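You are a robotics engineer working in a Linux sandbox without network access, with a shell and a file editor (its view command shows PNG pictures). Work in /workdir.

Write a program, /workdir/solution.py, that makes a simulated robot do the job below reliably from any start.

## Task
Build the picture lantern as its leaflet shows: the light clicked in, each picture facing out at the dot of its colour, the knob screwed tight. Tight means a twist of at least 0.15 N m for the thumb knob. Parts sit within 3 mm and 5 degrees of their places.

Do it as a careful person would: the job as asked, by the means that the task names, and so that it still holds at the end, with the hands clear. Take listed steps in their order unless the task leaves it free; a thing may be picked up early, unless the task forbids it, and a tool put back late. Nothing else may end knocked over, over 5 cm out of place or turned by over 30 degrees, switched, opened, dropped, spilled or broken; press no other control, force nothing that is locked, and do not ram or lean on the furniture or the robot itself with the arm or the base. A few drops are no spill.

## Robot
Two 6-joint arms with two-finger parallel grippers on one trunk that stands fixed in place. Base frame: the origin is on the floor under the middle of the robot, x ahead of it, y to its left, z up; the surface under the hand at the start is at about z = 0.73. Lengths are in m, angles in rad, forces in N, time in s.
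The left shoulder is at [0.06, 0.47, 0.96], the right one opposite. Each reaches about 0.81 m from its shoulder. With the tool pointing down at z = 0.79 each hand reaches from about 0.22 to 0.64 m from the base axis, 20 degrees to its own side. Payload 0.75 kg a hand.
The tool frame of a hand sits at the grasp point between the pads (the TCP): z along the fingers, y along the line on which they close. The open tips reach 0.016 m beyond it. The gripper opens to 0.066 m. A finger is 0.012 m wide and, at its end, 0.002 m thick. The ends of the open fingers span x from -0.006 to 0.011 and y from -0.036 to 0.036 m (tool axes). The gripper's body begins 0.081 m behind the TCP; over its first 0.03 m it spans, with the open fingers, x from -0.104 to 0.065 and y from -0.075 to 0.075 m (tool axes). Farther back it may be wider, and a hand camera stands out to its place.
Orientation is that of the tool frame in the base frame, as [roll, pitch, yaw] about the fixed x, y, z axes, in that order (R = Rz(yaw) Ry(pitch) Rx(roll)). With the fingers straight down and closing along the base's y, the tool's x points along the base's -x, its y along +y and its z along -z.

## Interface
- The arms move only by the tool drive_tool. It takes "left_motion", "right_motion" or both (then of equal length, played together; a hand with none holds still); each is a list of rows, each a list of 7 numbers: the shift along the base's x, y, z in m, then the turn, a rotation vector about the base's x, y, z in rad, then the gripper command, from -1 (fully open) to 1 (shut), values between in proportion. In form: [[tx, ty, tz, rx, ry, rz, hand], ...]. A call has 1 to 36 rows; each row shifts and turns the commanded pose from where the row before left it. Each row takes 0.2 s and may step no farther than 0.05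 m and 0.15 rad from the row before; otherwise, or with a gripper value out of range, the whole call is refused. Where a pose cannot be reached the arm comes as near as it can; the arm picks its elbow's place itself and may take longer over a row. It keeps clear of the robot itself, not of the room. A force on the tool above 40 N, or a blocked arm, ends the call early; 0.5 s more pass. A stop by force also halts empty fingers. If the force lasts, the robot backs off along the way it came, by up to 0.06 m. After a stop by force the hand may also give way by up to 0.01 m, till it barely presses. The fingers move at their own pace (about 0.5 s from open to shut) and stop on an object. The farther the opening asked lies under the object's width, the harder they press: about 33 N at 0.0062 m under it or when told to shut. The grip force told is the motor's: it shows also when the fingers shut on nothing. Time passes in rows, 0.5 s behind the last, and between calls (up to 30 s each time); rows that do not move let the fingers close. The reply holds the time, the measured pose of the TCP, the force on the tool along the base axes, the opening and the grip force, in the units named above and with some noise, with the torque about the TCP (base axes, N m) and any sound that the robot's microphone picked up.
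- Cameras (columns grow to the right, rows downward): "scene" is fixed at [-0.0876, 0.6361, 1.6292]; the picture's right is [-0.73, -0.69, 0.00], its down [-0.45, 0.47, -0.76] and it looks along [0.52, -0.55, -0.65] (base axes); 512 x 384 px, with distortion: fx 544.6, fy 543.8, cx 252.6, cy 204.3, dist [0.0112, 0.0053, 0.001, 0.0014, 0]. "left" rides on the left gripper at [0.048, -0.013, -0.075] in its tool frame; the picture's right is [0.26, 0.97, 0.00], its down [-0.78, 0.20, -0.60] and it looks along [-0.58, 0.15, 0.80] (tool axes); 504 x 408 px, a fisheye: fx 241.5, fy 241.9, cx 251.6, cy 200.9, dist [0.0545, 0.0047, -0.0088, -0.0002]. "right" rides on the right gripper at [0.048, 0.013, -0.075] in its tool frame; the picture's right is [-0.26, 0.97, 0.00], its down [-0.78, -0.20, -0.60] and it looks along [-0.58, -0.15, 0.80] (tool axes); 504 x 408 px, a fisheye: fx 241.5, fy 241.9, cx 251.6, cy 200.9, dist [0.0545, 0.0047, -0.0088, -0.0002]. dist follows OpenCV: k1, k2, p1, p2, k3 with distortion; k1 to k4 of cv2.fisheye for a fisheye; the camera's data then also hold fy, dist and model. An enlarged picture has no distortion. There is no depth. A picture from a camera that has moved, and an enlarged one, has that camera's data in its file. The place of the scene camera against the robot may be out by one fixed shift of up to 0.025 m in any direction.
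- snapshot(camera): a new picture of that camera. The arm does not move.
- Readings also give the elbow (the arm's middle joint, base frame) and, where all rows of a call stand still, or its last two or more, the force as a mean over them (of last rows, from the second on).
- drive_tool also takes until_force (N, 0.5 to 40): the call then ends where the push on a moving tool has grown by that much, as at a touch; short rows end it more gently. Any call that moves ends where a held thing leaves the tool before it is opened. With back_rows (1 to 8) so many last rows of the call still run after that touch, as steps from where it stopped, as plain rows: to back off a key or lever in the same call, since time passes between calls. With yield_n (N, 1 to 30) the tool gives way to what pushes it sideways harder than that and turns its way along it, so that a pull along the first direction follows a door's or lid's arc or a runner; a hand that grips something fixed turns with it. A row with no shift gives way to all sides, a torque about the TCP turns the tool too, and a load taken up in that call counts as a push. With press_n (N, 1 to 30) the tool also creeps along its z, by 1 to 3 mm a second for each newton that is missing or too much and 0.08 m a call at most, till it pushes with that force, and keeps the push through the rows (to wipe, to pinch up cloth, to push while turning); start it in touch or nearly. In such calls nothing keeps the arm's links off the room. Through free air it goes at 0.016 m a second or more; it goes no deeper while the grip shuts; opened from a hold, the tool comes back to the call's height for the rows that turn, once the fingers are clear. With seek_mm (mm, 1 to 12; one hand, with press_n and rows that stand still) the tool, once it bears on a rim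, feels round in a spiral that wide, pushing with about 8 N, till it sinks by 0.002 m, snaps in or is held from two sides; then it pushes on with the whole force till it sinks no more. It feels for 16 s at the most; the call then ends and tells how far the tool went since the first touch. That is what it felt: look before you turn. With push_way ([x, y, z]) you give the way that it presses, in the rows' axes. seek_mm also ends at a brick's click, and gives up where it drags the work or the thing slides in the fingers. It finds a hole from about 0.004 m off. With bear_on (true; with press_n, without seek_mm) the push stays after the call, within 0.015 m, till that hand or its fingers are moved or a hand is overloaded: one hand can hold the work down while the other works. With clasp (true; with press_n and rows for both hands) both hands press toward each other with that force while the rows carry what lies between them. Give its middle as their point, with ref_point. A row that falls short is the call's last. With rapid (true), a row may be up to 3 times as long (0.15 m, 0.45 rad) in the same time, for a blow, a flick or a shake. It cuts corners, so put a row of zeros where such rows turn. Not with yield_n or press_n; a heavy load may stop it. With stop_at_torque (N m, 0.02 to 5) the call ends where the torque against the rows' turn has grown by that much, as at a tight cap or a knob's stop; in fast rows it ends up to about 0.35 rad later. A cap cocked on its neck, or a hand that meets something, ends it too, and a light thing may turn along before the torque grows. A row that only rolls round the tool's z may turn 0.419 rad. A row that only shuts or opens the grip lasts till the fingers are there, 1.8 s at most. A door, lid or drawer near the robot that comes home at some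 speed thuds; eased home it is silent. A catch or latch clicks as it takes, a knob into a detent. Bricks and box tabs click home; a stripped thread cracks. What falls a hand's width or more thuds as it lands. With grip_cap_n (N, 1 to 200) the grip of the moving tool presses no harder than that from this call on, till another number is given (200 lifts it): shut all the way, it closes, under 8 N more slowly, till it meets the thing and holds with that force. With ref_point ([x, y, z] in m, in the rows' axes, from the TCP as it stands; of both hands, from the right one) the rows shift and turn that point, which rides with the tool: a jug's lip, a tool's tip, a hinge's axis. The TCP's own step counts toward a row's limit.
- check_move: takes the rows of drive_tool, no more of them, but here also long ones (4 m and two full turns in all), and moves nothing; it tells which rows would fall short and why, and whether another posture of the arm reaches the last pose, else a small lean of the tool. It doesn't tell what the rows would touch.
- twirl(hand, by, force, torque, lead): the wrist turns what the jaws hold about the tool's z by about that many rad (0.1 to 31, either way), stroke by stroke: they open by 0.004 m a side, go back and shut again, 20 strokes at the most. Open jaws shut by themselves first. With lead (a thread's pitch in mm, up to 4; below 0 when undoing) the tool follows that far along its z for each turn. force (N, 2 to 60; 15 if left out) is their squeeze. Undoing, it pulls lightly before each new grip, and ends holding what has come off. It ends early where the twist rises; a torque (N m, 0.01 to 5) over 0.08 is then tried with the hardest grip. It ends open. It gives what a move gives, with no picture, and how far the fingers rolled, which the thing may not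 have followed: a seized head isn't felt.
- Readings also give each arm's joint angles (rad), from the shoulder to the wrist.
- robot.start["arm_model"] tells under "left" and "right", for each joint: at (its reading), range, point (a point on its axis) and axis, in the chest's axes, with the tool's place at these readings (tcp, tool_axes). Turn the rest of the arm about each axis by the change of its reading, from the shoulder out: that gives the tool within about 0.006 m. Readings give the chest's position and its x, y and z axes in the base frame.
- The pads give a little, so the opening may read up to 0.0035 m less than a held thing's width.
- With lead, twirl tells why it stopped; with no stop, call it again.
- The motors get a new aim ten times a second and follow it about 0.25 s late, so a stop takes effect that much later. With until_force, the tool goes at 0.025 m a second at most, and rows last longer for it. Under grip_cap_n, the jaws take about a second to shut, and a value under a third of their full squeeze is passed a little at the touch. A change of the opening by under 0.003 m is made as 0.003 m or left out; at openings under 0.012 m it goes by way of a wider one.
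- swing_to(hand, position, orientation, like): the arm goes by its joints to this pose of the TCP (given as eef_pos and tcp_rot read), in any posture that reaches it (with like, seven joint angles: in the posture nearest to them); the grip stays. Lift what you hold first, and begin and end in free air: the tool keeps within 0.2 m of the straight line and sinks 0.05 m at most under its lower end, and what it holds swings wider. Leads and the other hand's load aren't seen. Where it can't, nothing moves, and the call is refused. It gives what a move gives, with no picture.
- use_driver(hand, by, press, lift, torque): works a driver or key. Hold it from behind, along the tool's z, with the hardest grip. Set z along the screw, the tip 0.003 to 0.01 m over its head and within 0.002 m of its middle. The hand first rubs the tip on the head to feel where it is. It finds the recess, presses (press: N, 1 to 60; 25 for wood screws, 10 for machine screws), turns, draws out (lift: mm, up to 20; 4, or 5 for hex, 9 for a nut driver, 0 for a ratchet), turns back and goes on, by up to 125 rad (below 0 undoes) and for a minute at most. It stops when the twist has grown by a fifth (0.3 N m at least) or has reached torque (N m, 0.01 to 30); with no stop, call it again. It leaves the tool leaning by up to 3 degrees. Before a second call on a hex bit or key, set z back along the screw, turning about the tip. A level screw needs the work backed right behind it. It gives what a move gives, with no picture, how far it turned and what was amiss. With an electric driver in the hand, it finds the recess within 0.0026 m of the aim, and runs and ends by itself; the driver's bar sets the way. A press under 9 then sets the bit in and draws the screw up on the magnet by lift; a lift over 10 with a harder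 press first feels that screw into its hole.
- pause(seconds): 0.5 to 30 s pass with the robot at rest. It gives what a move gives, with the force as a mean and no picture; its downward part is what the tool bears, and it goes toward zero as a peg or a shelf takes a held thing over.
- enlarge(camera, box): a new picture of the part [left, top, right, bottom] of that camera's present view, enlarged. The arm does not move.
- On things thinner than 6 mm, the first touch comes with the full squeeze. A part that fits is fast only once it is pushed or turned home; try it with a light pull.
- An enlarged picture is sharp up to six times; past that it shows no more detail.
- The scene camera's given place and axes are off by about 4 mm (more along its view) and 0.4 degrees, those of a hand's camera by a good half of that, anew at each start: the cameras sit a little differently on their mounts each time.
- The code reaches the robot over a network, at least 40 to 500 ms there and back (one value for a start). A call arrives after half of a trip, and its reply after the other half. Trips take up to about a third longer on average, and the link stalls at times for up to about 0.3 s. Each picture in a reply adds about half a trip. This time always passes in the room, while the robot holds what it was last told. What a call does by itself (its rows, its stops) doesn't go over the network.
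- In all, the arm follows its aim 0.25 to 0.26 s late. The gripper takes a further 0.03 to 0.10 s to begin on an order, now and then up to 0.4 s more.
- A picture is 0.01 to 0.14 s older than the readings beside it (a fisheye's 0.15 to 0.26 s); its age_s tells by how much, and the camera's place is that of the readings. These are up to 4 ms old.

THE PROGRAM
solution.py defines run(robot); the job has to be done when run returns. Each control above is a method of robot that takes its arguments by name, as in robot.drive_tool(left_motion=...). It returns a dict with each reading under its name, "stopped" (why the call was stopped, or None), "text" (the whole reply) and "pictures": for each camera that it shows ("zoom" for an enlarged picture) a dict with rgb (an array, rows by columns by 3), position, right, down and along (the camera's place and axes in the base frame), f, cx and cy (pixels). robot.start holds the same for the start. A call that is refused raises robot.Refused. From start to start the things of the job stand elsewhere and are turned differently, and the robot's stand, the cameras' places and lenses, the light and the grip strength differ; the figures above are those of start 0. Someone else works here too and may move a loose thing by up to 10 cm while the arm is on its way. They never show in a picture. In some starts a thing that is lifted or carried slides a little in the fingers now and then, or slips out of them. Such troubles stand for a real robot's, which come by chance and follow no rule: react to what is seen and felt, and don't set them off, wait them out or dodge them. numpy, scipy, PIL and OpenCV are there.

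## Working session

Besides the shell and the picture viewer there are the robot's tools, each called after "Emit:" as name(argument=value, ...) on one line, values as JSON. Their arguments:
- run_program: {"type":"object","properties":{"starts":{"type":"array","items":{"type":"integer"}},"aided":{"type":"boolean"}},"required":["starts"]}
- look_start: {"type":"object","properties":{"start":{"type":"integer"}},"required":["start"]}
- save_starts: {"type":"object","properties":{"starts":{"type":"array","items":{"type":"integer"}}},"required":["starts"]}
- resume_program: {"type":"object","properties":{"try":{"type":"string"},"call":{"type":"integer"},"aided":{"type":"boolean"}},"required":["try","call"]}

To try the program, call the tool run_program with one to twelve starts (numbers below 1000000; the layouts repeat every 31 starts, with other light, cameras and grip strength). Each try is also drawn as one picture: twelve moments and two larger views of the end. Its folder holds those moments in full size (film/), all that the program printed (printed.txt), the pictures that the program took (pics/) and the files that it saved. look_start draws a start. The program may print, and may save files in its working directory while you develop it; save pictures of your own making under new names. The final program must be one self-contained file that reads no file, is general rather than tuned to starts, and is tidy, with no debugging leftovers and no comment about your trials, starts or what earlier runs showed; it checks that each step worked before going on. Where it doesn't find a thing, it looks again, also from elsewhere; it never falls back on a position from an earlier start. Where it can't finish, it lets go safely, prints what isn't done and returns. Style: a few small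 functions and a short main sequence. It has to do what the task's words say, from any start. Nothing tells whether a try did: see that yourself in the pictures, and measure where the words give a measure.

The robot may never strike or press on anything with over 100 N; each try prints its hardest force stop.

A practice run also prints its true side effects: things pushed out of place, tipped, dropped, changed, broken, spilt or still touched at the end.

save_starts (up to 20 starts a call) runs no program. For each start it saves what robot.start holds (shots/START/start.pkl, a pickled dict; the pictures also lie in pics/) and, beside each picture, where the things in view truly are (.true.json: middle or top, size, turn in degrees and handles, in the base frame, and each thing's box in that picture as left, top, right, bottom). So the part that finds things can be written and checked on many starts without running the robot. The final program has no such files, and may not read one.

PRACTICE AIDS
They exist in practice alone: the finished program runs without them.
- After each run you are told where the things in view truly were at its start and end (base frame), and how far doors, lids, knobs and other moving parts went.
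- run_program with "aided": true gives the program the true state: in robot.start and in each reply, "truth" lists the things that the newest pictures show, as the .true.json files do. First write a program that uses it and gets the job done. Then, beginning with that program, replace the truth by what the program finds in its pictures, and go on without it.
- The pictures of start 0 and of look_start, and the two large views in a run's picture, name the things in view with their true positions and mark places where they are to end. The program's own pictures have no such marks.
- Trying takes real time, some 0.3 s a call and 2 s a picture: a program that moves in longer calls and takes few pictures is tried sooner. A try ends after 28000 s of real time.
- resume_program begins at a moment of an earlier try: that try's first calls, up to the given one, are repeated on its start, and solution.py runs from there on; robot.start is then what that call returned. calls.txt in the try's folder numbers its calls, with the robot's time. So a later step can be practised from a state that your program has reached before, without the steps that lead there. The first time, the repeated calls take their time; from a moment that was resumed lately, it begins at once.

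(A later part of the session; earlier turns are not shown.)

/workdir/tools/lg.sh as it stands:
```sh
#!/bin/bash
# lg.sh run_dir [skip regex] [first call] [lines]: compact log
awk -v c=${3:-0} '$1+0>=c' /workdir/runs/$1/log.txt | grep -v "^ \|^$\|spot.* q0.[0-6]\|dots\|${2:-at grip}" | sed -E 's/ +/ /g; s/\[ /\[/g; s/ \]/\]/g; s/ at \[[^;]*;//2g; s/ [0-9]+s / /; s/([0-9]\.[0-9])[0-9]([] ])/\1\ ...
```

Emit:
run_program(starts=[65,67,69,70,71,73,74,77,78,79,80,81])

```text
start 65: the program ran to its end; ended at 1833 s after 1129 calls; force stops 0; side effects: none; picture: runs/052_start65/film.png
truly, at the start (base frame, m): lantern base middle [0.598, 0.068, 0.743], turned -23.0 degrees; corner post middle [0.49, 0.425, 0.79], turned -90.0 degrees; corner post middle [0.49, 0.365, 0.79], turned -90.0 degrees; corner post middle [0.49, 0.305, 0.79], turned -90.0 degrees; corner post middle [0.49, 0.245, 0.79], turned -90.0 degrees; blue picture panel middle [0.632, 0.395, 0.779], turned -90.0 degrees; orange picture panel middle [0.56, 0.395, 0.779], turned -90.0 degrees; green picture panel middle [0.56, 0.275, 0.779], turned -90.0 degrees; purple picture panel middle [0.632, 0.275, 0.779], turned -90.0 degrees; light globe middle [0.464, -0.182, 0.768], turned -175.0 degrees; ceiling plate middle [0.6, -0.12, 0.772], turned -90.0 degrees; lantern roof middle [0.661, -0.288, 0.764], turned 103.0 degrees; light module middle [0.49, -0.285, 0.752], turned 180.0 degrees; thumb knob middle [0.433, -0.083, 0.739], turned -28.0 degrees; lantern wall board middle [0.56, 0.335, 0.738], turned -90.0 degrees
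truly, at the end (base frame, m): lantern base middle [0.285, 0.027, 0.743], turned -24.0 degrees; corner post middle [0.345, 0.051, 0.799], turned -113.0 degrees; corner post middle [0.308, -0.033, 0.799], turned -114.0 degrees; corner post middle [0.224, 0.004, 0.799], turned 156.0 degrees; corner post middle [0.261, 0.088, 0.799], turned -114.0 degrees; blue picture panel middle [0.266, -0.014, 0.8], turned -24.0 degrees; orange picture panel middle [0.327, 0.008, 0.8], turned 66.0 degrees; green picture panel middle [0.303, 0.07, 0.8], turned 155.0 degrees; purple picture panel middle [0.243, 0.046, 0.8], turned -115.0 degrees; light globe middle [0.285, 0.027, 0.791], turned -149.0 degrees; ceiling plate middle [0.285, 0.027, 0.871], turned -24.0 degrees; lantern roof middle [0.285, 0.027, 0.871], turned 155.0 degrees; light module middle [0.285, 0.027, 0.761], turned -140.0 degrees; thumb knob middle [0.285, 0.027, 0.897], turned 38.0 degrees; lantern wall board middle [0.537, 0.335, 0.738], turned -88.0 degrees; yellow t-shirt middle [0.434, -0.678, 0.768], its own corners (two of the hem, then the upper outer ends) [[0.419, -0.698, 0.735], [0.427, -0.647, 0.736], [0.398, -0.594, 0.735], [0.485, -0.724, 0.735]], the middle of its top edge [0.43, -0.652, 0.804], 18% lying open
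trouble: the roof isn't where it was
done

start 67: the program ran to its end; ended at 2004 s after 1227 calls; force stops 0; side effects: none; picture: runs/052_start67/film.png
truly, at the start (base frame, m): lantern base middle [0.551, 0.058, 0.743], turned 81.0 degrees; corner post middle [0.49, 0.375, 0.79], turned -90.0 degrees; corner post middle [0.49, 0.315, 0.79], turned -90.0 degrees; corner post middle [0.49, 0.255, 0.79], turned -90.0 degrees; corner post middle [0.49, 0.195, 0.79], turned -90.0 degrees; blue picture panel middle [0.632, 0.345, 0.779], turned -90.0 degrees; orange picture panel middle [0.56, 0.345, 0.779], turned -90.0 degrees; green picture panel middle [0.56, 0.225, 0.779], turned -90.0 degrees; purple picture panel middle [0.632, 0.225, 0.779], turned -90.0 degrees; light globe middle [0.314, -0.232, 0.75], turned -69.0 degrees; ceiling plate middle [0.6, -0.17, 0.772], turned -90.0 degrees; lantern roof middle [0.605, -0.405, 0.761], turned -78.0 degrees; light module middle [0.49, -0.335, 0.752], turned 180.0 degrees; thumb knob middle [0.422, -0.117, 0.739], turned -47.0 degrees; lantern roof board middle [0.56, -0.245, 0.738], turned -90.0 degrees; lantern wall board middle [0.56, 0.285, 0.738], turned -90.0 degrees
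truly, at the end (base frame, m): lantern base middle [0.293, 0.031, 0.743], turned 84.0 degrees; corner post middle [0.344, 0.071, 0.799], turned 174.0 degrees; corner post middle [0.333, -0.02, 0.799], turned 174.0 degrees; corner post middle [0.242, -0.01, 0.799], turned 174.0 degrees; corner post middle [0.252, 0.082, 0.799], turned 174.0 degrees; blue picture panel middle [0.338, 0.025, 0.8], turned 83.0 degrees; orange picture panel middle [0.298, 0.077, 0.8], turned 173.0 degrees; green picture panel middle [0.247, 0.036, 0.8], turned -97.0 degrees; purple picture panel middle [0.288, -0.015, 0.8], turned -7.0 degrees; light globe middle [0.293, 0.031, 0.791], turned -29.0 degrees; ceiling plate middle [0.293, 0.031, 0.871], turned -7.0 degrees; lantern roof middle [0.293, 0.031, 0.871], turned 82.0 degrees; light module middle [0.293, 0.031, 0.76], turned -122.0 degrees; thumb knob middle [0.293, 0.031, 0.897], turned -141.0 degrees; lantern wall board middle [0.546, 0.303, 0.738], turned -96.0 degrees; lantern roof board middle [0.56, -0.245, 0.738], turned -90.0 degrees
trouble: the base isn't where it was
done

start 69: the program ran to its end; ended at 1897 s after 1245 calls; force stops 0; side effects: none; picture: runs/052_start69/film.png
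truly, at the start (base frame, m): lantern base middle [0.595, 0.115, 0.743], turned -99.0 degrees; corner post middle [0.49, 0.475, 0.79], turned -90.0 degrees; corner post middle [0.49, 0.415, 0.79], turned -90.0 degrees; corner post middle [0.49, 0.355, 0.79], turned -90.0 degrees; corner post middle [0.49, 0.295, 0.79], turned -90.0 degrees; blue picture panel middle [0.633, 0.445, 0.779], turned -90.0 degrees; orange picture panel middle [0.56, 0.445, 0.779], turned -90.0 degrees; green picture panel middle [0.56, 0.325, 0.779], turned -90.0 degrees; purple picture panel middle [0.633, 0.325, 0.779], turned -90.0 degrees; light globe middle [0.439, 0.034, 0.751], turned -63.0 degrees; ceiling plate middle [0.6, -0.07, 0.772], turned -90.0 degrees; lantern roof middle [0.625, -0.298, 0.763], turned -153.0 degrees; light module middle [0.49, -0.235, 0.752], turned 180.0 degrees; thumb knob middle [0.432, -0.076, 0.739], turned -167.0 degrees; lantern wall board middle [0.56, 0.385, 0.738], turned -90.0 degrees; lantern roof board middle [0.56, -0.145, 0.738], turned -90.0 degrees
truly, at the end (base frame, m): lantern base middle [0.293, 0.038, 0.743], turned -98.0 degrees; corner post middle [0.346, 0.077, 0.799], turned -98.0 degrees; corner post middle [0.332, -0.014, 0.799], turned 172.0 degrees; corner post middle [0.241, -0.001, 0.799], turned 172.0 degrees; corner post middle [0.255, 0.09, 0.799], turned 172.0 degrees; blue picture panel middle [0.248, 0.044, 0.8], turned -99.0 degrees; orange picture panel middle [0.286, -0.007, 0.8], turned -9.0 degrees; green picture panel middle [0.339, 0.031, 0.8], turned 81.0 degrees; purple picture panel middle [0.3, 0.084, 0.8], turned 171.0 degrees; light globe middle [0.293, 0.039, 0.791], turned -126.0 degrees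; ceiling plate middle [0.293, 0.038, 0.871], turned -9.0 degrees; lantern roof middle [0.293, 0.038, 0.871], turned -6.0 degrees; light module middle [0.293, 0.038, 0.761], turned -138.0 degrees; thumb knob middle [0.293, 0.038, 0.897], turned 38.0 degrees; yellow t-shirt middle [0.434, -0.628, 0.768], its own corners (two of the hem, then the upper outer ends) [[0.418, -0.648, 0.735], [0.427, -0.597, 0.736], [0.398, -0.544, 0.735], [0.485, -0.674, 0.735]], the middle of its top edge [0.43, -0.602, 0.804], 18% lying open; press basket middle [0.43, -0.62, 0.757], turned -90.0 degrees
done

start 70: the program ran to its end; ended at 2053 s after 1260 calls; force stops 0; side effects: none; picture: runs/052_start70/film.png
truly, at the start (base frame, m): lantern base middle [0.534, 0.051, 0.743], turned -19.0 degrees; corner post middle [0.49, 0.375, 0.79], turned -90.0 degrees; corner post middle [0.49, 0.315, 0.79], turned -90.0 degrees; corner post middle [0.49, 0.255, 0.79], turned -90.0 degrees; corner post middle [0.49, 0.195, 0.79], turned -90.0 degrees; blue picture panel middle [0.633, 0.345, 0.779], turned -90.0 degrees; orange picture panel middle [0.56, 0.345, 0.779], turned -90.0 degrees; green picture panel middle [0.56, 0.225, 0.779], turned -90.0 degrees; purple picture panel middle [0.633, 0.225, 0.779], turned -90.0 degrees; light globe middle [0.415, -0.083, 0.751], turned 59.0 degrees; ceiling plate middle [0.561, -0.196, 0.772], turned 87.0 degrees; lantern roof middle [0.662, -0.401, 0.762], turned -30.0 degrees; light module middle [0.49, -0.335, 0.752], turned 180.0 degrees; thumb knob middle [0.434, -0.174, 0.746], turned 79.0 degrees; lantern roof board middle [0.56, -0.245, 0.738], turned -90.0 degrees; lantern wall board middle [0.56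, 0.285, 0.738], turned -90.0 degrees
truly, at the end (base frame, m): lantern base middle [0.296, 0.034, 0.743], turned -17.0 degrees; corner post middle [0.354, 0.064, 0.799], turned -107.0 degrees; corner post middle [0.326, -0.024, 0.799], turned -107.0 degrees; corner post middle [0.239, 0.003, 0.799], turned 163.0 degrees; corner post middle [0.266, 0.091, 0.799], turned -107.0 degrees; blue picture panel middle [0.282, -0.01, 0.8], turned -18.0 degrees; orange picture panel middle [0.34, 0.019, 0.8], turned 72.0 degrees; green picture panel middle [0.311, 0.077, 0.8], turned 162.0 degrees; purple picture panel middle [0.252, 0.047, 0.8], turned -108.0 degrees; light globe middle [0.296, 0.034, 0.791], turned 70.0 degrees; ceiling plate middle [0.296, 0.034, 0.871], turned 162.0 degrees; lantern roof middle [0.297, 0.033, 0.871], turned 73.0 degrees; light module middle [0.296, 0.034, 0.76], turned -146.0 degrees; thumb knob middle [0.296, 0.034, 0.897], turned -149.0 degrees; lantern wall board middle [0.544, 0.304, 0.738], turned -96.0 degrees; lantern roof board middle [0.56, -0.245, 0.738], turned -90.0 degrees
done

start 71: the program ran to its end; ended at 1411 s after 1113 calls; force stops 0; side effects: lantern blue is still touched; picture: runs/052_start71/film.png
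truly, at the start (base frame, m): lantern base middle [0.567, -0.052, 0.743], turned 91.0 degrees; corner post middle [0.49, 0.275, 0.79], turned -90.0 degrees; corner post middle [0.49, 0.215, 0.79], turned -90.0 degrees; corner post middle [0.49, 0.155, 0.79], turned -90.0 degrees; corner post middle [0.49, 0.095, 0.79], turned -90.0 degrees; blue picture panel middle [0.633, 0.245, 0.779], turned -90.0 degrees; orange picture panel middle [0.56, 0.245, 0.779], turned -90.0 degrees; green picture panel middle [0.56, 0.125, 0.779], turned -90.0 degrees; purple picture panel middle [0.633, 0.125, 0.779], turned -90.0 degrees; light globe middle [0.421, -0.265, 0.751], turned 49.0 degrees; ceiling plate middle [0.617, -0.275, 0.772], turned 145.0 degrees; lantern roof middle [0.653, -0.473, 0.764], turned 9.0 degrees; light module middle [0.494, -0.453, 0.752], turned -178.0 degrees; thumb knob middle [0.448, -0.106, 0.739], turned -26.0 degrees; lantern roof board middle [0.561, -0.361, 0.738], turned -88.0 degrees
truly, at the end (base frame, m): lantern base middle [0.31, 0.015, 0.743], turned 86.0 degrees; corner post middle [0.353, -0.034, 0.799], turned 177.0 degrees; corner post middle [0.261, -0.028, 0.799], turned 176.0 degrees; corner post middle [0.267, 0.064, 0.799], turned 176.0 degrees; corner post middle [0.358, 0.058, 0.799], turned 176.0 degrees; blue picture panel middle [0.29, 0.397, 0.977], turned 180.0 degrees; orange picture panel middle [0.517, 0.379, 0.779], turned -99.0 degrees; green picture panel middle [0.264, 0.019, 0.8], turned -94.0 degrees; purple picture panel middle [0.307, -0.031, 0.8], turned -4.0 degrees; light globe middle [0.31, 0.016, 0.791], turned 75.0 degrees; ceiling plate middle [0.617, -0.275, 0.772], turned 145.0 degrees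; lantern roof middle [0.653, -0.473, 0.764], turned 9.0 degrees; light module middle [0.31, 0.015, 0.76], turned -130.0 degrees; thumb knob middle [0.269, -0.216, 0.739], turned -22.0 degrees; lantern wall board middle [0.508, 0.321, 0.738], turned -99.0 degrees; lantern roof board middle [0.561, -0.361, 0.738], turned -88.0 degrees
trouble: the panel doesn't go in
trouble: the panel doesn't go in
trouble: the panel doesn't go in
trouble: the panel doesn't go in
trouble: the panel doesn't go in
FAILED in panel2 Failure('gave up')

start 73: the program ran to its end; ended at 1726 s after 1154 calls; force stops 0; side effects: none; picture: runs/052_start73/film.png
truly, at the start (base frame, m): lantern base middle [0.603, 0.12, 0.743], turned 166.0 degrees; corner post middle [0.49, 0.475, 0.79], turned -90.0 degrees; corner post middle [0.49, 0.415, 0.79], turned -90.0 degrees; corner post middle [0.49, 0.355, 0.79], turned -90.0 degrees; corner post middle [0.49, 0.295, 0.79], turned -90.0 degrees; blue picture panel middle [0.633, 0.445, 0.779], turned -90.0 degrees; orange picture panel middle [0.56, 0.445, 0.779], turned -90.0 degrees; green picture panel middle [0.56, 0.325, 0.779], turned -90.0 degrees; purple picture panel middle [0.633, 0.325, 0.779], turned -90.0 degrees; light globe middle [0.474, -0.149, 0.768], turned -101.0 degrees; ceiling plate middle [0.605, -0.066, 0.772], turned -91.0 degrees; lantern roof middle [0.65, -0.227, 0.764], turned -120.0 degrees; light module middle [0.497, -0.314, 0.747], turned -68.0 degrees; thumb knob middle [0.423, -0.096, 0.739], turned 156.0 degrees; lantern roof board middle [0.564, -0.14, 0.738], turned -91.0 degrees; lantern wall board middle [0.56, 0.385, 0.738], turned -90.0 degrees
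truly, at the end (base frame, m): lantern base middle [0.304, 0.033, 0.743], turned 171.0 degrees; corner post middle [0.357, 0.071, 0.799], turned -99.0 degrees; corner post middle [0.341, -0.02, 0.799], turned 171.0 degrees; corner post middle [0.251, -0.004, 0.799], turned 171.0 degrees; corner post middle [0.266, 0.086, 0.799], turned 171.0 degrees; blue picture panel middle [0.312, 0.079, 0.8], turned 169.0 degrees; orange picture panel middle [0.259, 0.042, 0.8], turned -100.0 degrees; green picture panel middle [0.296, -0.012, 0.8], turned -10.0 degrees; purple picture panel middle [0.349, 0.025, 0.8], turned 79.0 degrees; light globe middle [0.304, 0.033, 0.791], turned -73.0 degrees; ceiling plate middle [0.304, 0.033, 0.871], turned -101.0 degrees; lantern roof middle [0.304, 0.034, 0.871], turned -101.0 degrees; light module middle [0.304, 0.033, 0.76], turned -55.0 degrees; thumb knob middle [0.304, 0.033, 0.897], turned -5.0 degrees; yellow t-shirt middle [0.434, -0.628, 0.768], its own corners (two of the hem, then the upper outer ends) [[0.418, -0.648, 0.735], [0.427, -0.597, 0.736], [0.398, -0.544, 0.735], [0.485, -0.674, 0.735]], the middle of its top edge [0.43, -0.602, 0.804], 18% lying open; lantern wall board middle [0.539, 0.367, 0.738], turned -83.0 degrees
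done

start 74: the program ran to its end; ended at 2061 s after 1121 calls; force stops 0; side effects: none; picture: runs/052_start74/film.png
truly, at the start (base frame, m): lantern base middle [0.49, -0.031, 0.743], turned -27.0 degrees; corner post middle [0.49, 0.325, 0.79], turned -90.0 degrees; corner post middle [0.49, 0.265, 0.79], turned -90.0 degrees; corner post middle [0.49, 0.205, 0.79], turned -90.0 degrees; corner post middle [0.49, 0.145, 0.79], turned -90.0 degrees; blue picture panel middle [0.633, 0.295, 0.779], turned -90.0 degrees; orange picture panel middle [0.56, 0.295, 0.779], turned -90.0 degrees; green picture panel middle [0.56, 0.175, 0.779], turned -90.0 degrees; purple picture panel middle [0.633, 0.175, 0.779], turned -90.0 degrees; light globe middle [0.417, -0.211, 0.751], turned 2.0 degrees; ceiling plate middle [0.6, -0.22, 0.772], turned -90.0 degrees; lantern roof middle [0.682, -0.378, 0.762], turned 80.0 degrees; light module middle [0.49, -0.385, 0.752], turned 180.0 degrees; thumb knob middle [0.514, -0.243, 0.756], turned -81.0 degrees; lantern roof board middle [0.56, -0.295, 0.738], turned -90.0 degrees
truly, at the end (base frame, m): lantern base middle [0.291, 0.015, 0.743], turned -29.0 degrees; corner post middle [0.354, 0.032, 0.799], turned -119.0 degrees; corner post middle [0.309, -0.048, 0.799], turned -119.0 degrees; corner post middle [0.229, -0.003, 0.799], turned -119.0 degrees; corner post middle [0.273, 0.077, 0.799], turned -119.0 degrees; blue picture panel middle [0.269, -0.026, 0.8], turned -29.0 degrees; orange picture panel middle [0.331, -0.008, 0.8], turned 60.0 degrees; green picture panel middle [0.314, 0.055, 0.8], turned 151.0 degrees; purple picture panel middle [0.251, 0.037, 0.8], turned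 -119.0 degrees; light globe middle [0.291, 0.015, 0.791], turned 24.0 degrees; ceiling plate middle [0.291, 0.014, 0.871], turned -30.0 degrees; lantern roof middle [0.291, 0.015, 0.871], turned 149.0 degrees; light module middle [0.291, 0.015, 0.761], turned -133.0 degrees; thumb knob middle [0.291, 0.014, 0.897], turned -55.0 degrees; lantern wall board middle [0.553, 0.257, 0.738], turned -100.0 degrees; lantern roof board middle [0.559, -0.295, 0.738], turned -90.0 degrees
done

start 77: the program ran to its end; ended at 2231 s after 1348 calls; force stops 1, the hardest at 45 N; side effects: none; picture: runs/052_start77/film.png
truly, at the start (base frame, m): lantern base middle [0.59, 0.029, 0.743], turned -82.0 degrees; corner post middle [0.501, 0.371, 0.79], turned -95.0 degrees; corner post middle [0.496, 0.311, 0.79], turned -95.0 degrees; corner post middle [0.491, 0.252, 0.79], turned -95.0 degrees; corner post middle [0.487, 0.192, 0.79], turned -95.0 degrees; blue picture panel middle [0.641, 0.33, 0.779], turned -95.0 degrees; orange picture panel middle [0.569, 0.336, 0.779], turned -95.0 degrees; green picture panel middle [0.559, 0.216, 0.779], turned -95.0 degrees; purple picture panel middle [0.631, 0.21, 0.779], turned -95.0 degrees; light globe middle [0.423, -0.035, 0.751], turned 161.0 degrees; ceiling plate middle [0.556, -0.176, 0.772], turned 141.0 degrees; lantern roof middle [0.611, -0.362, 0.764], turned -149.0 degrees; light module middle [0.49, -0.335, 0.752], turned 180.0 degrees; thumb knob middle [0.422, -0.235, 0.739], turned 12.0 degrees; lantern roof board middle [0.56, -0.245, 0.738], turned -90.0 degrees
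truly, at the end (base frame, m): lantern base middle [0.3, 0.027, 0.743], turned -82.0 degrees; corner post middle [0.352, -0.012, 0.799], turned -172.0 degrees; corner post middle [0.261, -0.025, 0.799], turned -171.0 degrees; corner post middle [0.248, 0.066, 0.799], turned -171.0 degrees; corner post middle [0.339, 0.08, 0.799], turned -172.0 degrees; blue picture panel middle [0.255, 0.021, 0.8], turned -82.0 degrees; orange picture panel middle [0.306, -0.018, 0.8], turned 8.0 degrees; green picture panel middle [0.346, 0.034, 0.8], turned 98.0 degrees; purple picture panel middle [0.294, 0.073, 0.8], turned -172.0 degrees; light globe middle [0.299, 0.027, 0.791], turned 165.0 degrees; ceiling plate middle [0.3, 0.027, 0.871], turned -172.0 degrees; lantern roof middle [0.3, 0.027, 0.871], turned 5.0 degrees; light module middle [0.3, 0.027, 0.761], turned -143.0 degrees; thumb knob middle [0.3, 0.027, 0.897], turned -93.0 degrees; lantern wall board middle [0.549, 0.297, 0.738], turned -103.0 degrees; lantern roof board middle [0.56, -0.245, 0.738], turned -90.0 degrees
trouble: stopped in row 5 (right hand): the force on the tool passed its limit at 45 N (the readings are from after the stop); the commanded pose is now the measured one
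done

start 78: the program ran to its end; ended at 2542 s after 1666 calls; force stops 0; side effects: none; picture: runs/052_start78/film.png
truly, at the start (base frame, m): lantern base middle [0.602, 0.104, 0.743], turned -77.0 degrees; corner post middle [0.49, 0.425, 0.79], turned -90.0 degrees; corner post middle [0.49, 0.365, 0.79], turned -90.0 degrees; corner post middle [0.49, 0.305, 0.79], turned -90.0 degrees; corner post middle [0.49, 0.245, 0.79], turned -90.0 degrees; blue picture panel middle [0.633, 0.395, 0.779], turned -90.0 degrees; orange picture panel middle [0.56, 0.395, 0.779], turned -90.0 degrees; green picture panel middle [0.56, 0.275, 0.779], turned -90.0 degrees; purple picture panel middle [0.633, 0.275, 0.779], turned -90.0 degrees; light globe middle [0.421, -0.024, 0.751], turned 175.0 degrees; ceiling plate middle [0.6, -0.12, 0.772], turned -90.0 degrees; lantern roof middle [0.6, -0.27, 0.764], turned -90.0 degrees; light module middle [0.49, -0.285, 0.752], turned 180.0 degrees; thumb knob middle [0.452, -0.094, 0.756], turned 55.0 degrees; lantern wall board middle [0.56, 0.335, 0.738], turned -90.0 degrees; lantern roof board middle [0.56, -0.195, 0.738], turned -90.0 degrees
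truly, at the end (base frame, m): lantern base middle [0.299, 0.032, 0.743], turned -76.0 degrees; corner post middle [0.354, -0.002, 0.799], turned -166.0 degrees; corner post middle [0.265, -0.024, 0.799], turned -166.0 degrees; corner post middle [0.243, 0.066, 0.799], turned -166.0 degrees; blue picture panel middle [0.254, 0.022, 0.8], turned -77.0 degrees; orange picture panel middle [0.31, -0.012, 0.8], turned 13.0 degrees; purple picture panel middle [0.287, 0.077, 0.8], turned -167.0 degrees; ceiling plate middle [0.299, 0.032, 0.871], turned 13.0 degrees; lantern roof middle [0.298, 0.032, 0.871], turned 12.0 degrees; thumb knob middle [0.299, 0.032, 0.897], turned -67.0 degrees; lantern wall board middle [0.539, 0.338, 0.738], turned -88.0 degrees; yellow t-shirt middle [0.434, -0.678, 0.768], its own corners (two of the hem, then the upper outer ends) [[0.418, -0.698, 0.735], [0.427, -0.647, 0.736], [0.398, -0.594, 0.735], [0.485, -0.724, 0.735]], the middle of its top edge [0.43, -0.652, 0.804], 18% lying open; press basket middle [0.43, -0.67, 0.757], turned -90.0 degrees; lantern roof board middle [0.559, -0.194, 0.738], turned -90.0 degrees
trouble: the panel doesn't sit right
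trouble: the panel doesn't sit right
trouble: the roof isn't where it was
trouble: the lantern's top has come off the posts
done

start 79: the program ran to its end; ended at 1852 s after 1358 calls; force stops 0; side effects: none; picture: runs/052_start79/film.png
truly, at the start (base frame, m): lantern base middle [0.607, 0.08, 0.743], turned 18.0 degrees; corner post middle [0.54, 0.425, 0.79], turned -90.0 degrees; corner post middle [0.54, 0.365, 0.79], turned -90.0 degrees; corner post middle [0.54, 0.305, 0.79], turned -90.0 degrees; corner post middle [0.54, 0.245, 0.79], turned -90.0 degrees; blue picture panel middle [0.683, 0.395, 0.779], turned -90.0 degrees; orange picture panel middle [0.61, 0.395, 0.779], turned -90.0 degrees; green picture panel middle [0.61, 0.275, 0.779], turned -90.0 degrees; purple picture panel middle [0.683, 0.275, 0.779], turned -90.0 degrees; light globe middle [0.518, -0.136, 0.768], turned 176.0 degrees; ceiling plate middle [0.684, -0.135, 0.772], turned 88.0 degrees; lantern roof middle [0.652, -0.37, 0.759], turned -113.0 degrees; light module middle [0.496, -0.362, 0.747], turned 75.0 degrees; thumb knob middle [0.484, -0.076, 0.746], turned 17.0 degrees; lantern roof board middle [0.61, -0.195, 0.738], turned -90.0 degrees
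truly, at the end (base frame, m): lantern base middle [0.287, 0.024, 0.743], turned 18.0 degrees; corner post middle [0.345, -0.006, 0.799], turned -162.0 degrees; corner post middle [0.257, -0.033, 0.799], turned -162.0 degrees; corner post middle [0.23, 0.054, 0.799], turned -162.0 degrees; corner post middle [0.318, 0.082, 0.799], turned -162.0 degrees; blue picture panel middle [0.3, -0.02, 0.8], turned 17.0 degrees; orange picture panel middle [0.331, 0.038, 0.8], turned 107.0 degrees; green picture panel middle [0.274, 0.068, 0.8], turned -163.0 degrees; purple picture panel middle [0.243, 0.011, 0.8], turned -73.0 degrees; light globe middle [0.287, 0.024, 0.791], turned -162.0 degrees; ceiling plate middle [0.287, 0.024, 0.871], turned 107.0 degrees; lantern roof middle [0.287, 0.024, 0.871], turned 15.0 degrees; light module middle [0.287, 0.024, 0.761], turned 117.0 degrees; thumb knob middle [0.287, 0.024, 0.897], turned 32.0 degrees; lantern wall board middle [0.588, 0.334, 0.738], turned -86.0 degrees; yellow t-shirt middle [0.484, -0.678, 0.768], its own corners (two of the hem, then the upper outer ends) [[0.468, -0.698, 0.735], [0.477, -0.647, 0.736], [0.448, -0.594, 0.735], [0.535, -0.724, 0.735]], the middle of its top edge [0.48, -0.652, 0.804], 18% lying open
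done

start 80: the program ran to its end; ended at 1955 s after 1251 calls; force stops 0; side effects: none; picture: runs/052_start80/film.png
truly, at the start (base frame, m): lantern base middle [0.597, 0.133, 0.743], turned 95.0 degrees; corner post middle [0.49, 0.475, 0.79], turned -90.0 degrees; corner post middle [0.49, 0.415, 0.79], turned -90.0 degrees; corner post middle [0.49, 0.355, 0.79], turned -90.0 degrees; corner post middle [0.49, 0.295, 0.79], turned -90.0 degrees; blue picture panel middle [0.632, 0.445, 0.779], turned -90.0 degrees; orange picture panel middle [0.56, 0.445, 0.779], turned -90.0 degrees; green picture panel middle [0.56, 0.325, 0.779], turned -90.0 degrees; purple picture panel middle [0.632, 0.325, 0.779], turned -90.0 degrees; light globe middle [0.418, 0.035, 0.751], turned 28.0 degrees; ceiling plate middle [0.62, -0.114, 0.772], turned 12.0 degrees; lantern roof middle [0.613, -0.272, 0.764], turned 169.0 degrees; light module middle [0.473, -0.225, 0.752], turned 178.0 degrees; thumb knob middle [0.5, -0.047, 0.756], turned 133.0 degrees; lantern wall board middle [0.56, 0.385, 0.738], turned -90.0 degrees; lantern roof board middle [0.546, -0.138, 0.738], turned -92.0 degrees
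truly, at the end (base frame, m): lantern base middle [0.29, 0.028, 0.743], turned 98.0 degrees; corner post middle [0.341, -0.012, 0.799], turned -172.0 degrees; corner post middle [0.25, -0.023, 0.799], turned -172.0 degrees; corner post middle [0.238, 0.068, 0.799], turned -172.0 degrees; corner post middle [0.33, 0.08, 0.799], turned -172.0 degrees; blue picture panel middle [0.335, 0.033, 0.8], turned 97.0 degrees; orange picture panel middle [0.285, 0.074, 0.8], turned -173.0 degrees; green picture panel middle [0.244, 0.022, 0.8], turned -83.0 degrees; purple picture panel middle [0.295, -0.018, 0.8], turned 7.0 degrees; light globe middle [0.289, 0.027, 0.791], turned -165.0 degrees; ceiling plate middle [0.29, 0.028, 0.871], turned 96.0 degrees; lantern roof middle [0.289, 0.028, 0.871], turned -85.0 degrees; light module middle [0.29, 0.028, 0.761], turned -150.0 degrees; thumb knob middle [0.29, 0.028, 0.897], turned -6.0 degrees; yellow t-shirt middle [0.434, -0.628, 0.768], its own corners (two of the hem, then the upper outer ends) [[0.419, -0.648, 0.735], [0.427, -0.597, 0.736], [0.398, -0.544, 0.735], [0.485, -0.674, 0.735]], the middle of its top edge [0.43, -0.602, 0.804], 18% lying open; press basket middle [0.43, -0.62, 0.757], turned -90.0 degrees
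done

start 81: the program ran to its end; ended at 2086 s after 1398 calls; force stops 0; side effects: none; picture: runs/052_start81/film.png
truly, at the start (base frame, m): lantern base middle [0.568, 0.1, 0.743], turned -85.0 degrees; corner post middle [0.49, 0.475, 0.79], turned -90.0 degrees; corner post middle [0.49, 0.415, 0.79], turned -90.0 degrees; corner post middle [0.49, 0.355, 0.79], turned -90.0 degrees; corner post middle [0.49, 0.295, 0.79], turned -90.0 degrees; blue picture panel middle [0.633, 0.445, 0.779], turned -90.0 degrees; orange picture panel middle [0.56, 0.445, 0.779], turned -90.0 degrees; green picture panel middle [0.56, 0.325, 0.779], turned -90.0 degrees; purple picture panel middle [0.633, 0.325, 0.779], turned -90.0 degrees; light globe middle [0.461, -0.123, 0.768], turned -37.0 degrees; ceiling plate middle [0.6, -0.07, 0.772], turned -90.0 degrees; lantern roof middle [0.565, -0.276, 0.764], turned -67.0 degrees; light module middle [0.445, -0.314, 0.747], turned -76.0 degrees; thumb knob middle [0.414, 0.0, 0.739], turned -53.0 degrees; lantern roof board middle [0.56, -0.145, 0.738], turned -90.0 degrees; lantern wall board middle [0.56, 0.385, 0.738], turned -90.0 degrees
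truly, at the end (base frame, m): lantern base middle [0.293, 0.035, 0.743], turned -84.0 degrees; corner post middle [0.343, -0.006, 0.799], turned -173.0 degrees; corner post middle [0.252, -0.016, 0.799], turned -173.0 degrees; corner post middle [0.242, 0.076, 0.799], turned -174.0 degrees; corner post middle [0.333, 0.086, 0.799], turned -173.0 degrees; blue picture panel middle [0.246, 0.03, 0.8], turned -84.0 degrees; orange picture panel middle [0.297, -0.011, 0.8], turned 7.0 degrees; green picture panel middle [0.338, 0.04, 0.8], turned 96.0 degrees; purple picture panel middle [0.288, 0.081, 0.8], turned -174.0 degrees; light globe middle [0.292, 0.035, 0.791], turned 94.0 degrees; ceiling plate middle [0.293, 0.035, 0.871], turned 7.0 degrees; lantern roof middle [0.293, 0.035, 0.871], turned 4.0 degrees; light module middle [0.292, 0.035, 0.761], turned -30.0 degrees; thumb knob middle [0.293, 0.035, 0.897], turned 42.0 degrees; yellow t-shirt middle [0.434, -0.628, 0.768], its own corners (two of the hem, then the upper outer ends) [[0.418, -0.648, 0.735], [0.427, -0.597, 0.736], [0.398, -0.544, 0.735], [0.485, -0.674, 0.735]], the middle of its top edge [0.43, -0.602, 0.804], 18% lying open; press basket middle [0.43, -0.62, 0.757], turned -90.0 degrees
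done
```

```bash
cd /workdir; c=$(grep panel1 runs/052_start71/ck.txt | cut -d' ' -f2); echo $c; bash tools/lg.sh 052_start71 'at grip\|spot\|enter\|refit\| obs\|seated' $c 400 | grep -v "inspect.*base\|CHECK" | sed 's/change.*//' | cut -c1-100 | head -42; bash tools/lg.sh 052_start71 'xxx' $c 400 | grep " enter \| obs" | head -36 | cut -c1-175; tail -12 runs/052_start71/log.txt | cut -c1-150
```

```text
605
605 released [-0.3 -0.0 0.1 0.2 0.8 3.6]
605 splay 0.326
612 plan panel left 0.548 tilt 0.548
624 shut 1.8 32.7 [0.5 0.7 -0.5 11.9 1.2 5.0]
639 align [1.1 -1.0 0.4 -1.2 0.8 0.2] 
651 grooves [1.3 1.5 97.6 0.9 2.1 88.5]
657 align [-0.4 1.7 -6.7 -14.6 2.4 -0.3] 
663 grooves [0.7 -0.7 88.6 0.8 -0.2 97.3]
669 align [-0.3 -4.3 -3.0 1.6 10.7 -9.8] 
679 grooves [-0.3 1.7 98.4 -0.1 2.3 88.4]
685 align [0.5 1.5 2.1 -1.5 -0.0 -3.4] 
695 grooves [0.8 -1.3 88.5 1.4 -0.9 96.9]
701 align [-0.2 -2.8 0.4 -1.7 -0.0 -1.3] 
714 grooves [2.7 2.1 97.6 2.9 2.6 88.2]
717 RETRY Failure("the panel doesn't go in") 
729 align [0.7 -1.9 1.1 -8.9 -18.7 -10.2] 
732 align [-1.6 1.4 -0.2 1.8 -6.1 6.2] 
743 grooves [1.3 0.9 96.4 1.3 1.3 88.2]
749 align [1.1 1.3 2.1 0.5 -6.4 5.7] 
758 grooves [0.8 -1.5 89.0 0.3 -1.1 97.1]
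764 align [-2.0 -3.3 -0.3 2.1 0.0 1.7] 
776 grooves [1.7 1.4 97.4 1.0 2.0 87.7]
782 align [1.0 3.0 -4.2 -18. -20.8 24.6] 
785 align [0.5 -1.0 -5.1 5.2 9.0 -5.4] 
795 grooves [1.8 0.4 88.6 1.7 0.5 94.1]
801 align [-1.5 -3.3 -1.3 -5.6 -4.9 -1.3] 
813 grooves [0. 0.9 96.9 0.4 1.4 87.8]
816 RETRY Failure("the panel doesn't go in") 
827 align [0.2 -2.4 1.1 -7.0 -5.1 -11.4] 
840 grooves [2.3 1.0 96.8 1.4 1.5 87.7]
846 align [3.6 3.5 -1.9 -8.0 -6.9 15.9] 
849 align [-0.9 -1.3 -0.9 -1.1 3.4 1.7] 
861 grooves [-0.3 0.4 88.8 0.7 0.6 93.6]
867 align [0.0 -2.4 -1.5 -5.5 10.7 -2.8] 
878 grooves [0.4 1.2 97.0 0.3 1.6 88.4]
884 align [0.7 3.1 2.0 1.0 -8.0 3.1] 
895 grooves [1.0 -0.9 88.3 0.9 -0.5 96.6]
901 align [0.1 -4.5 -0.3 -2.2 3.8 -10.3] 
904 align [0.0 1.4 1.3 6.1 4.9 -8.8] 
915 grooves [3.4 1.2 95.4 2.6 1.5 88.3]
918 RETRY Failure("the panel doesn't go in") 
929 align [-0.3 -2.3 0.3 -5.0 3.7 -7.7] 
605 obs panel q0.8 at [264.6 19.5 757.7] tilt 0.3 yaw 176.5; base q0.9 post q0.8 post q0.7 post q0.9 post q0.8 panel q0.8 mis [3.2 4.0 3.4] [(0.84)]
636 obs panel q0.7 at [305.3 -25.8 869.6] tilt 0.3 yaw -93.3; base q0.9 post q0.8 post q0.8 post q0.9 post q0.7 panel q0.8 panel q0.9 mis [0.2 1.8 1.9] [(0.77)]
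639 obs panel q0.7 at [310.2 -31.3 862.4] tilt 5.5 yaw -93.7; base q0.9 post q0.8 post q0.9 post q0.9 post q0.7 panel q0.9 panel q0.8 mis [0.7 1.9 2.3] [(0.78)]
639 enter 15.352 [1.1 -1.1 -1.2 0.8]
640 enter 14.287 [0.4 0.8 5.7 3.0]
641 enter 12.189 [-0.5 0.2 5.7 3.0]
642 enter 10.192 [-0.3 -0.3 5.8 3.1]
643 enter 10.198 [0.4 -0.0 6.8 -0.7]
644 enter 7.202 [0.5 -0.2 6.9 -0.7]
645 enter 4.0 [-0.1 -0.7 5.8 1.1]
646 enter 3.718 [0.5 -0.4 8.0 -1.6]
647 enter 3.431 [1.5 -0.0 10.0 -5.6]
648 enter 3.5 [1.4 0.0 15.0 -5.8]
649 enter 3.559 [1.4 0.2 17.1 -5.6]
651 obs panel q0.7 at [311.5 -31.8 850.2] tilt 6.5 yaw -94.0; base q0.9 post q0.8 post q0.8 post q0.9 post q0.7 panel q0.9 panel q0.8 mis [0.0 1.9 2.8] [(0.75)]
653 obs panel q0.7 at [311.5 -31.8 850.1] tilt 6.5 yaw -93.9; base q0.9 post q0.8 post q0.8 post q0.9 post q0.7 panel q0.9 panel q0.9 mis [0.0 1.8 2.8] [(0.78)]
657 obs panel q0.8 at [308.4 -30.2 854.7] tilt 6.4 yaw -93.7; base q0.9 post q0.7 post q0.8 post q0.9 post q0.7 panel q0.8 panel q0.8 mis [-0.8 1.8 2.4] [(0.8)]
657 enter 8.105 [-0.4 1.1 -14.6 2.4]
658 enter 7.574 [1.4 2.3 -11.4 -4.6]
659 enter 6.013 [0.4 1.2 -16.6 -0.7]
660 enter 3.217 [0.7 1.1 -16.7 -0.7]
661 enter 2.996 [0.8 1.2 -13.5 -4.8]
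663 obs panel q0.8 at [308.5 -31.4 849.6] tilt 6.2 yaw -93.5; base q0.9 post q0.7 post q0.8 post q0.9 post q0.7 panel q0.8 panel q0.8 mis [-0.8 2.0 2.7] [(0.8)]
665 obs panel q0.8 at [308.5 -31.4 849.6] tilt 6.2 yaw -93.4; base q0.9 post q0.7 post q0.8 post q0.9 post q0.7 panel q0.9 panel q0.8 mis [-0.8 2.1 2.7] [(0.84)]
669 obs panel q0.8 at [307.6 -28.8 858.7] tilt 5.6 yaw -94.1; base q0.9 post q0.9 post q0.9 post q0.9 post q0.6 panel q0.9 panel q0.9 mis [-0.0 2.3 3.4] [(0.83)]
669 enter 11.5 [-0.3 -3.9 1.6 10.7]
670 enter 11.801 [-0.4 -2.0 10.6 10.5]
671 enter 7.845 [0.5 -0.3 17.8 5.1]
672 enter 6.364 [0.2 -0.1 19.9 6.2]
673 enter 2.855 [-0.8 -0.8 17.8 8.9]
674 enter 3.067 [0.0 -0.5 19.9 4.]
675 enter 2.792 [1.1 0.1 23.1 -1.4]
676 enter 2.911 [1.5 0.1 25.2 -5.3]
677 enter 2.939 [0.9 0.3 28.3 -7.2]
679 obs panel q0.7 at [311.6 -30.6 850.3] tilt 7.0 yaw -93.7; base q0.9 post q0.8 post q0.8 post q0.9 post q0.6 panel q0.9 panel q0.8 mis [-0.8 2.7 3.3] [(0.78)]
681 obs panel q0.7 at [311.6 -30.6 850.4] tilt 7.0 yaw -93.7; base q0.9 post q0.8 post q0.8 post q0.9 post q0.6 panel q0.9 panel q0.8 mis [-0.8 2.6 3.4] [(0.79)]
1104 1385s seated? [  0.87   1.35  93.08 106.66 -15.97   4.03]
1105 1389s RETRY Failure("the panel doesn't go in") 
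1109 1397s MAKE WAY left for left
1113 1411s Traceback (most recent call last):
  File "solution.py", line 1947, in steps
    try: f(bench)
         ~^^^^^^^
  File "solution.py", line 1958, in g
    if not insist(bench,f) and f is not return_rack: withdraw(bench); raise Failure('gave up')
                                                                      ^^^^^^^^^^^^^^^^^^^^^^^^
<run_path>.Failure: gave up
```

```bash
cd /workdir; c=$(grep STOPPED runs/052_start77/log.txt | head -1 | cut -d' ' -f1); bash tools/lg.sh 052_start77 'xxx' $((c-22)) 16 | cut -c1-170; awk -v c=$c '$2>=c-5 && $2<=c+1' runs/052_start77/moves.txt | awk '{printf "%s %s F %s %s %s M %s %s %s w %s g %s\n",$1,$2,$15,$16,$17,$18,$19,$20,$21,$22}'
```

```text
130 inspect [127, 130] at [482.7 -333.8 735.9] tilt 1.1 yaw 0.5;
130 plan light right 1.053 tilt 1.053
133 refit [133] at [482.4 -333.9 738.5] tilt 0.3 yaw 155.3; [-0.2 -0.1 2.5 17.3 -1.8 -3.5]
135 refit [135] at [482.6 -333.8 738.5] tilt 0.5 yaw 155.6; [0.2 0.1 -0. -2.7 2.1 5.3]
138 at grip [-1. -0.8 -0.7 3.1 2.8 0.7]
139 shut 42.4 29.8 [-0.9 -0.7 -0.6 8.2 -2.7 0.6]
142 refit [142] at [482.8 -334.1 777.7] tilt 0.2 yaw 155.6; [0.2 0.1 -0.1 4.6 -5.6 -0.6]
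145 refit [145] at [357.7 -339.9 763.8] tilt 0.3 yaw 149.8; [0.0 0. -0.0 0.3 -0.9 2.4]
147 STOPPED stopped in row 5 (right hand): the force on the tool passed its limit at 45 N (the readings are from after the stop); the commanded pose is now the measured o
147 RETRY Failure('stopped in row 5 (right hand): the force on the tool passed its limit at 45 N (the readings are from after the stop); the commanded pose is now the mea
156 inspect [153, 156] kit q0.9 at [553.7 282.2 729.9] tilt 0.7 yaw -4.1;
156 rack parts [(0.8), (0.81), (0.83), (0.83), (0.94), (0.93), (0.91), (0.93)]
162 inspect [159, 162] base q0.9 at [583.4 33.2 730.1] tilt 0.5 yaw 8.4;
169 inspect [166, 169] at [416.1 -33.7 729.4] tilt 0.7 yaw 2.0;
169 plan globe right 0.738 tilt 0.738
173 refit [173] at [416.2 -34.3 732.8] tilt 0.4 yaw 107.3; [0.1 -0.5 2.5 1.2 17.4 5.2]
right 143 F 4.0 1.0 -1.8 M 0.01 0.02 0.05 w 0.0424 g 29.7
right 144 F 1.1 0.4 1.5 M 0.03 0.06 0.0 w 0.0424 g 29.9
right 146 F -3.8 -0.8 11.3 M -0.1 -0.07 -0.09 w 0.0303 g 30.5
right 147 F -1.2 0.5 4.6 M -0.09 -0.05 0.0 w 0.0303 g 30.2
left 148 F -0.1 0.1 -3.1 M -0.07 -0.05 -0.06 w 0.066 g 0.2
```

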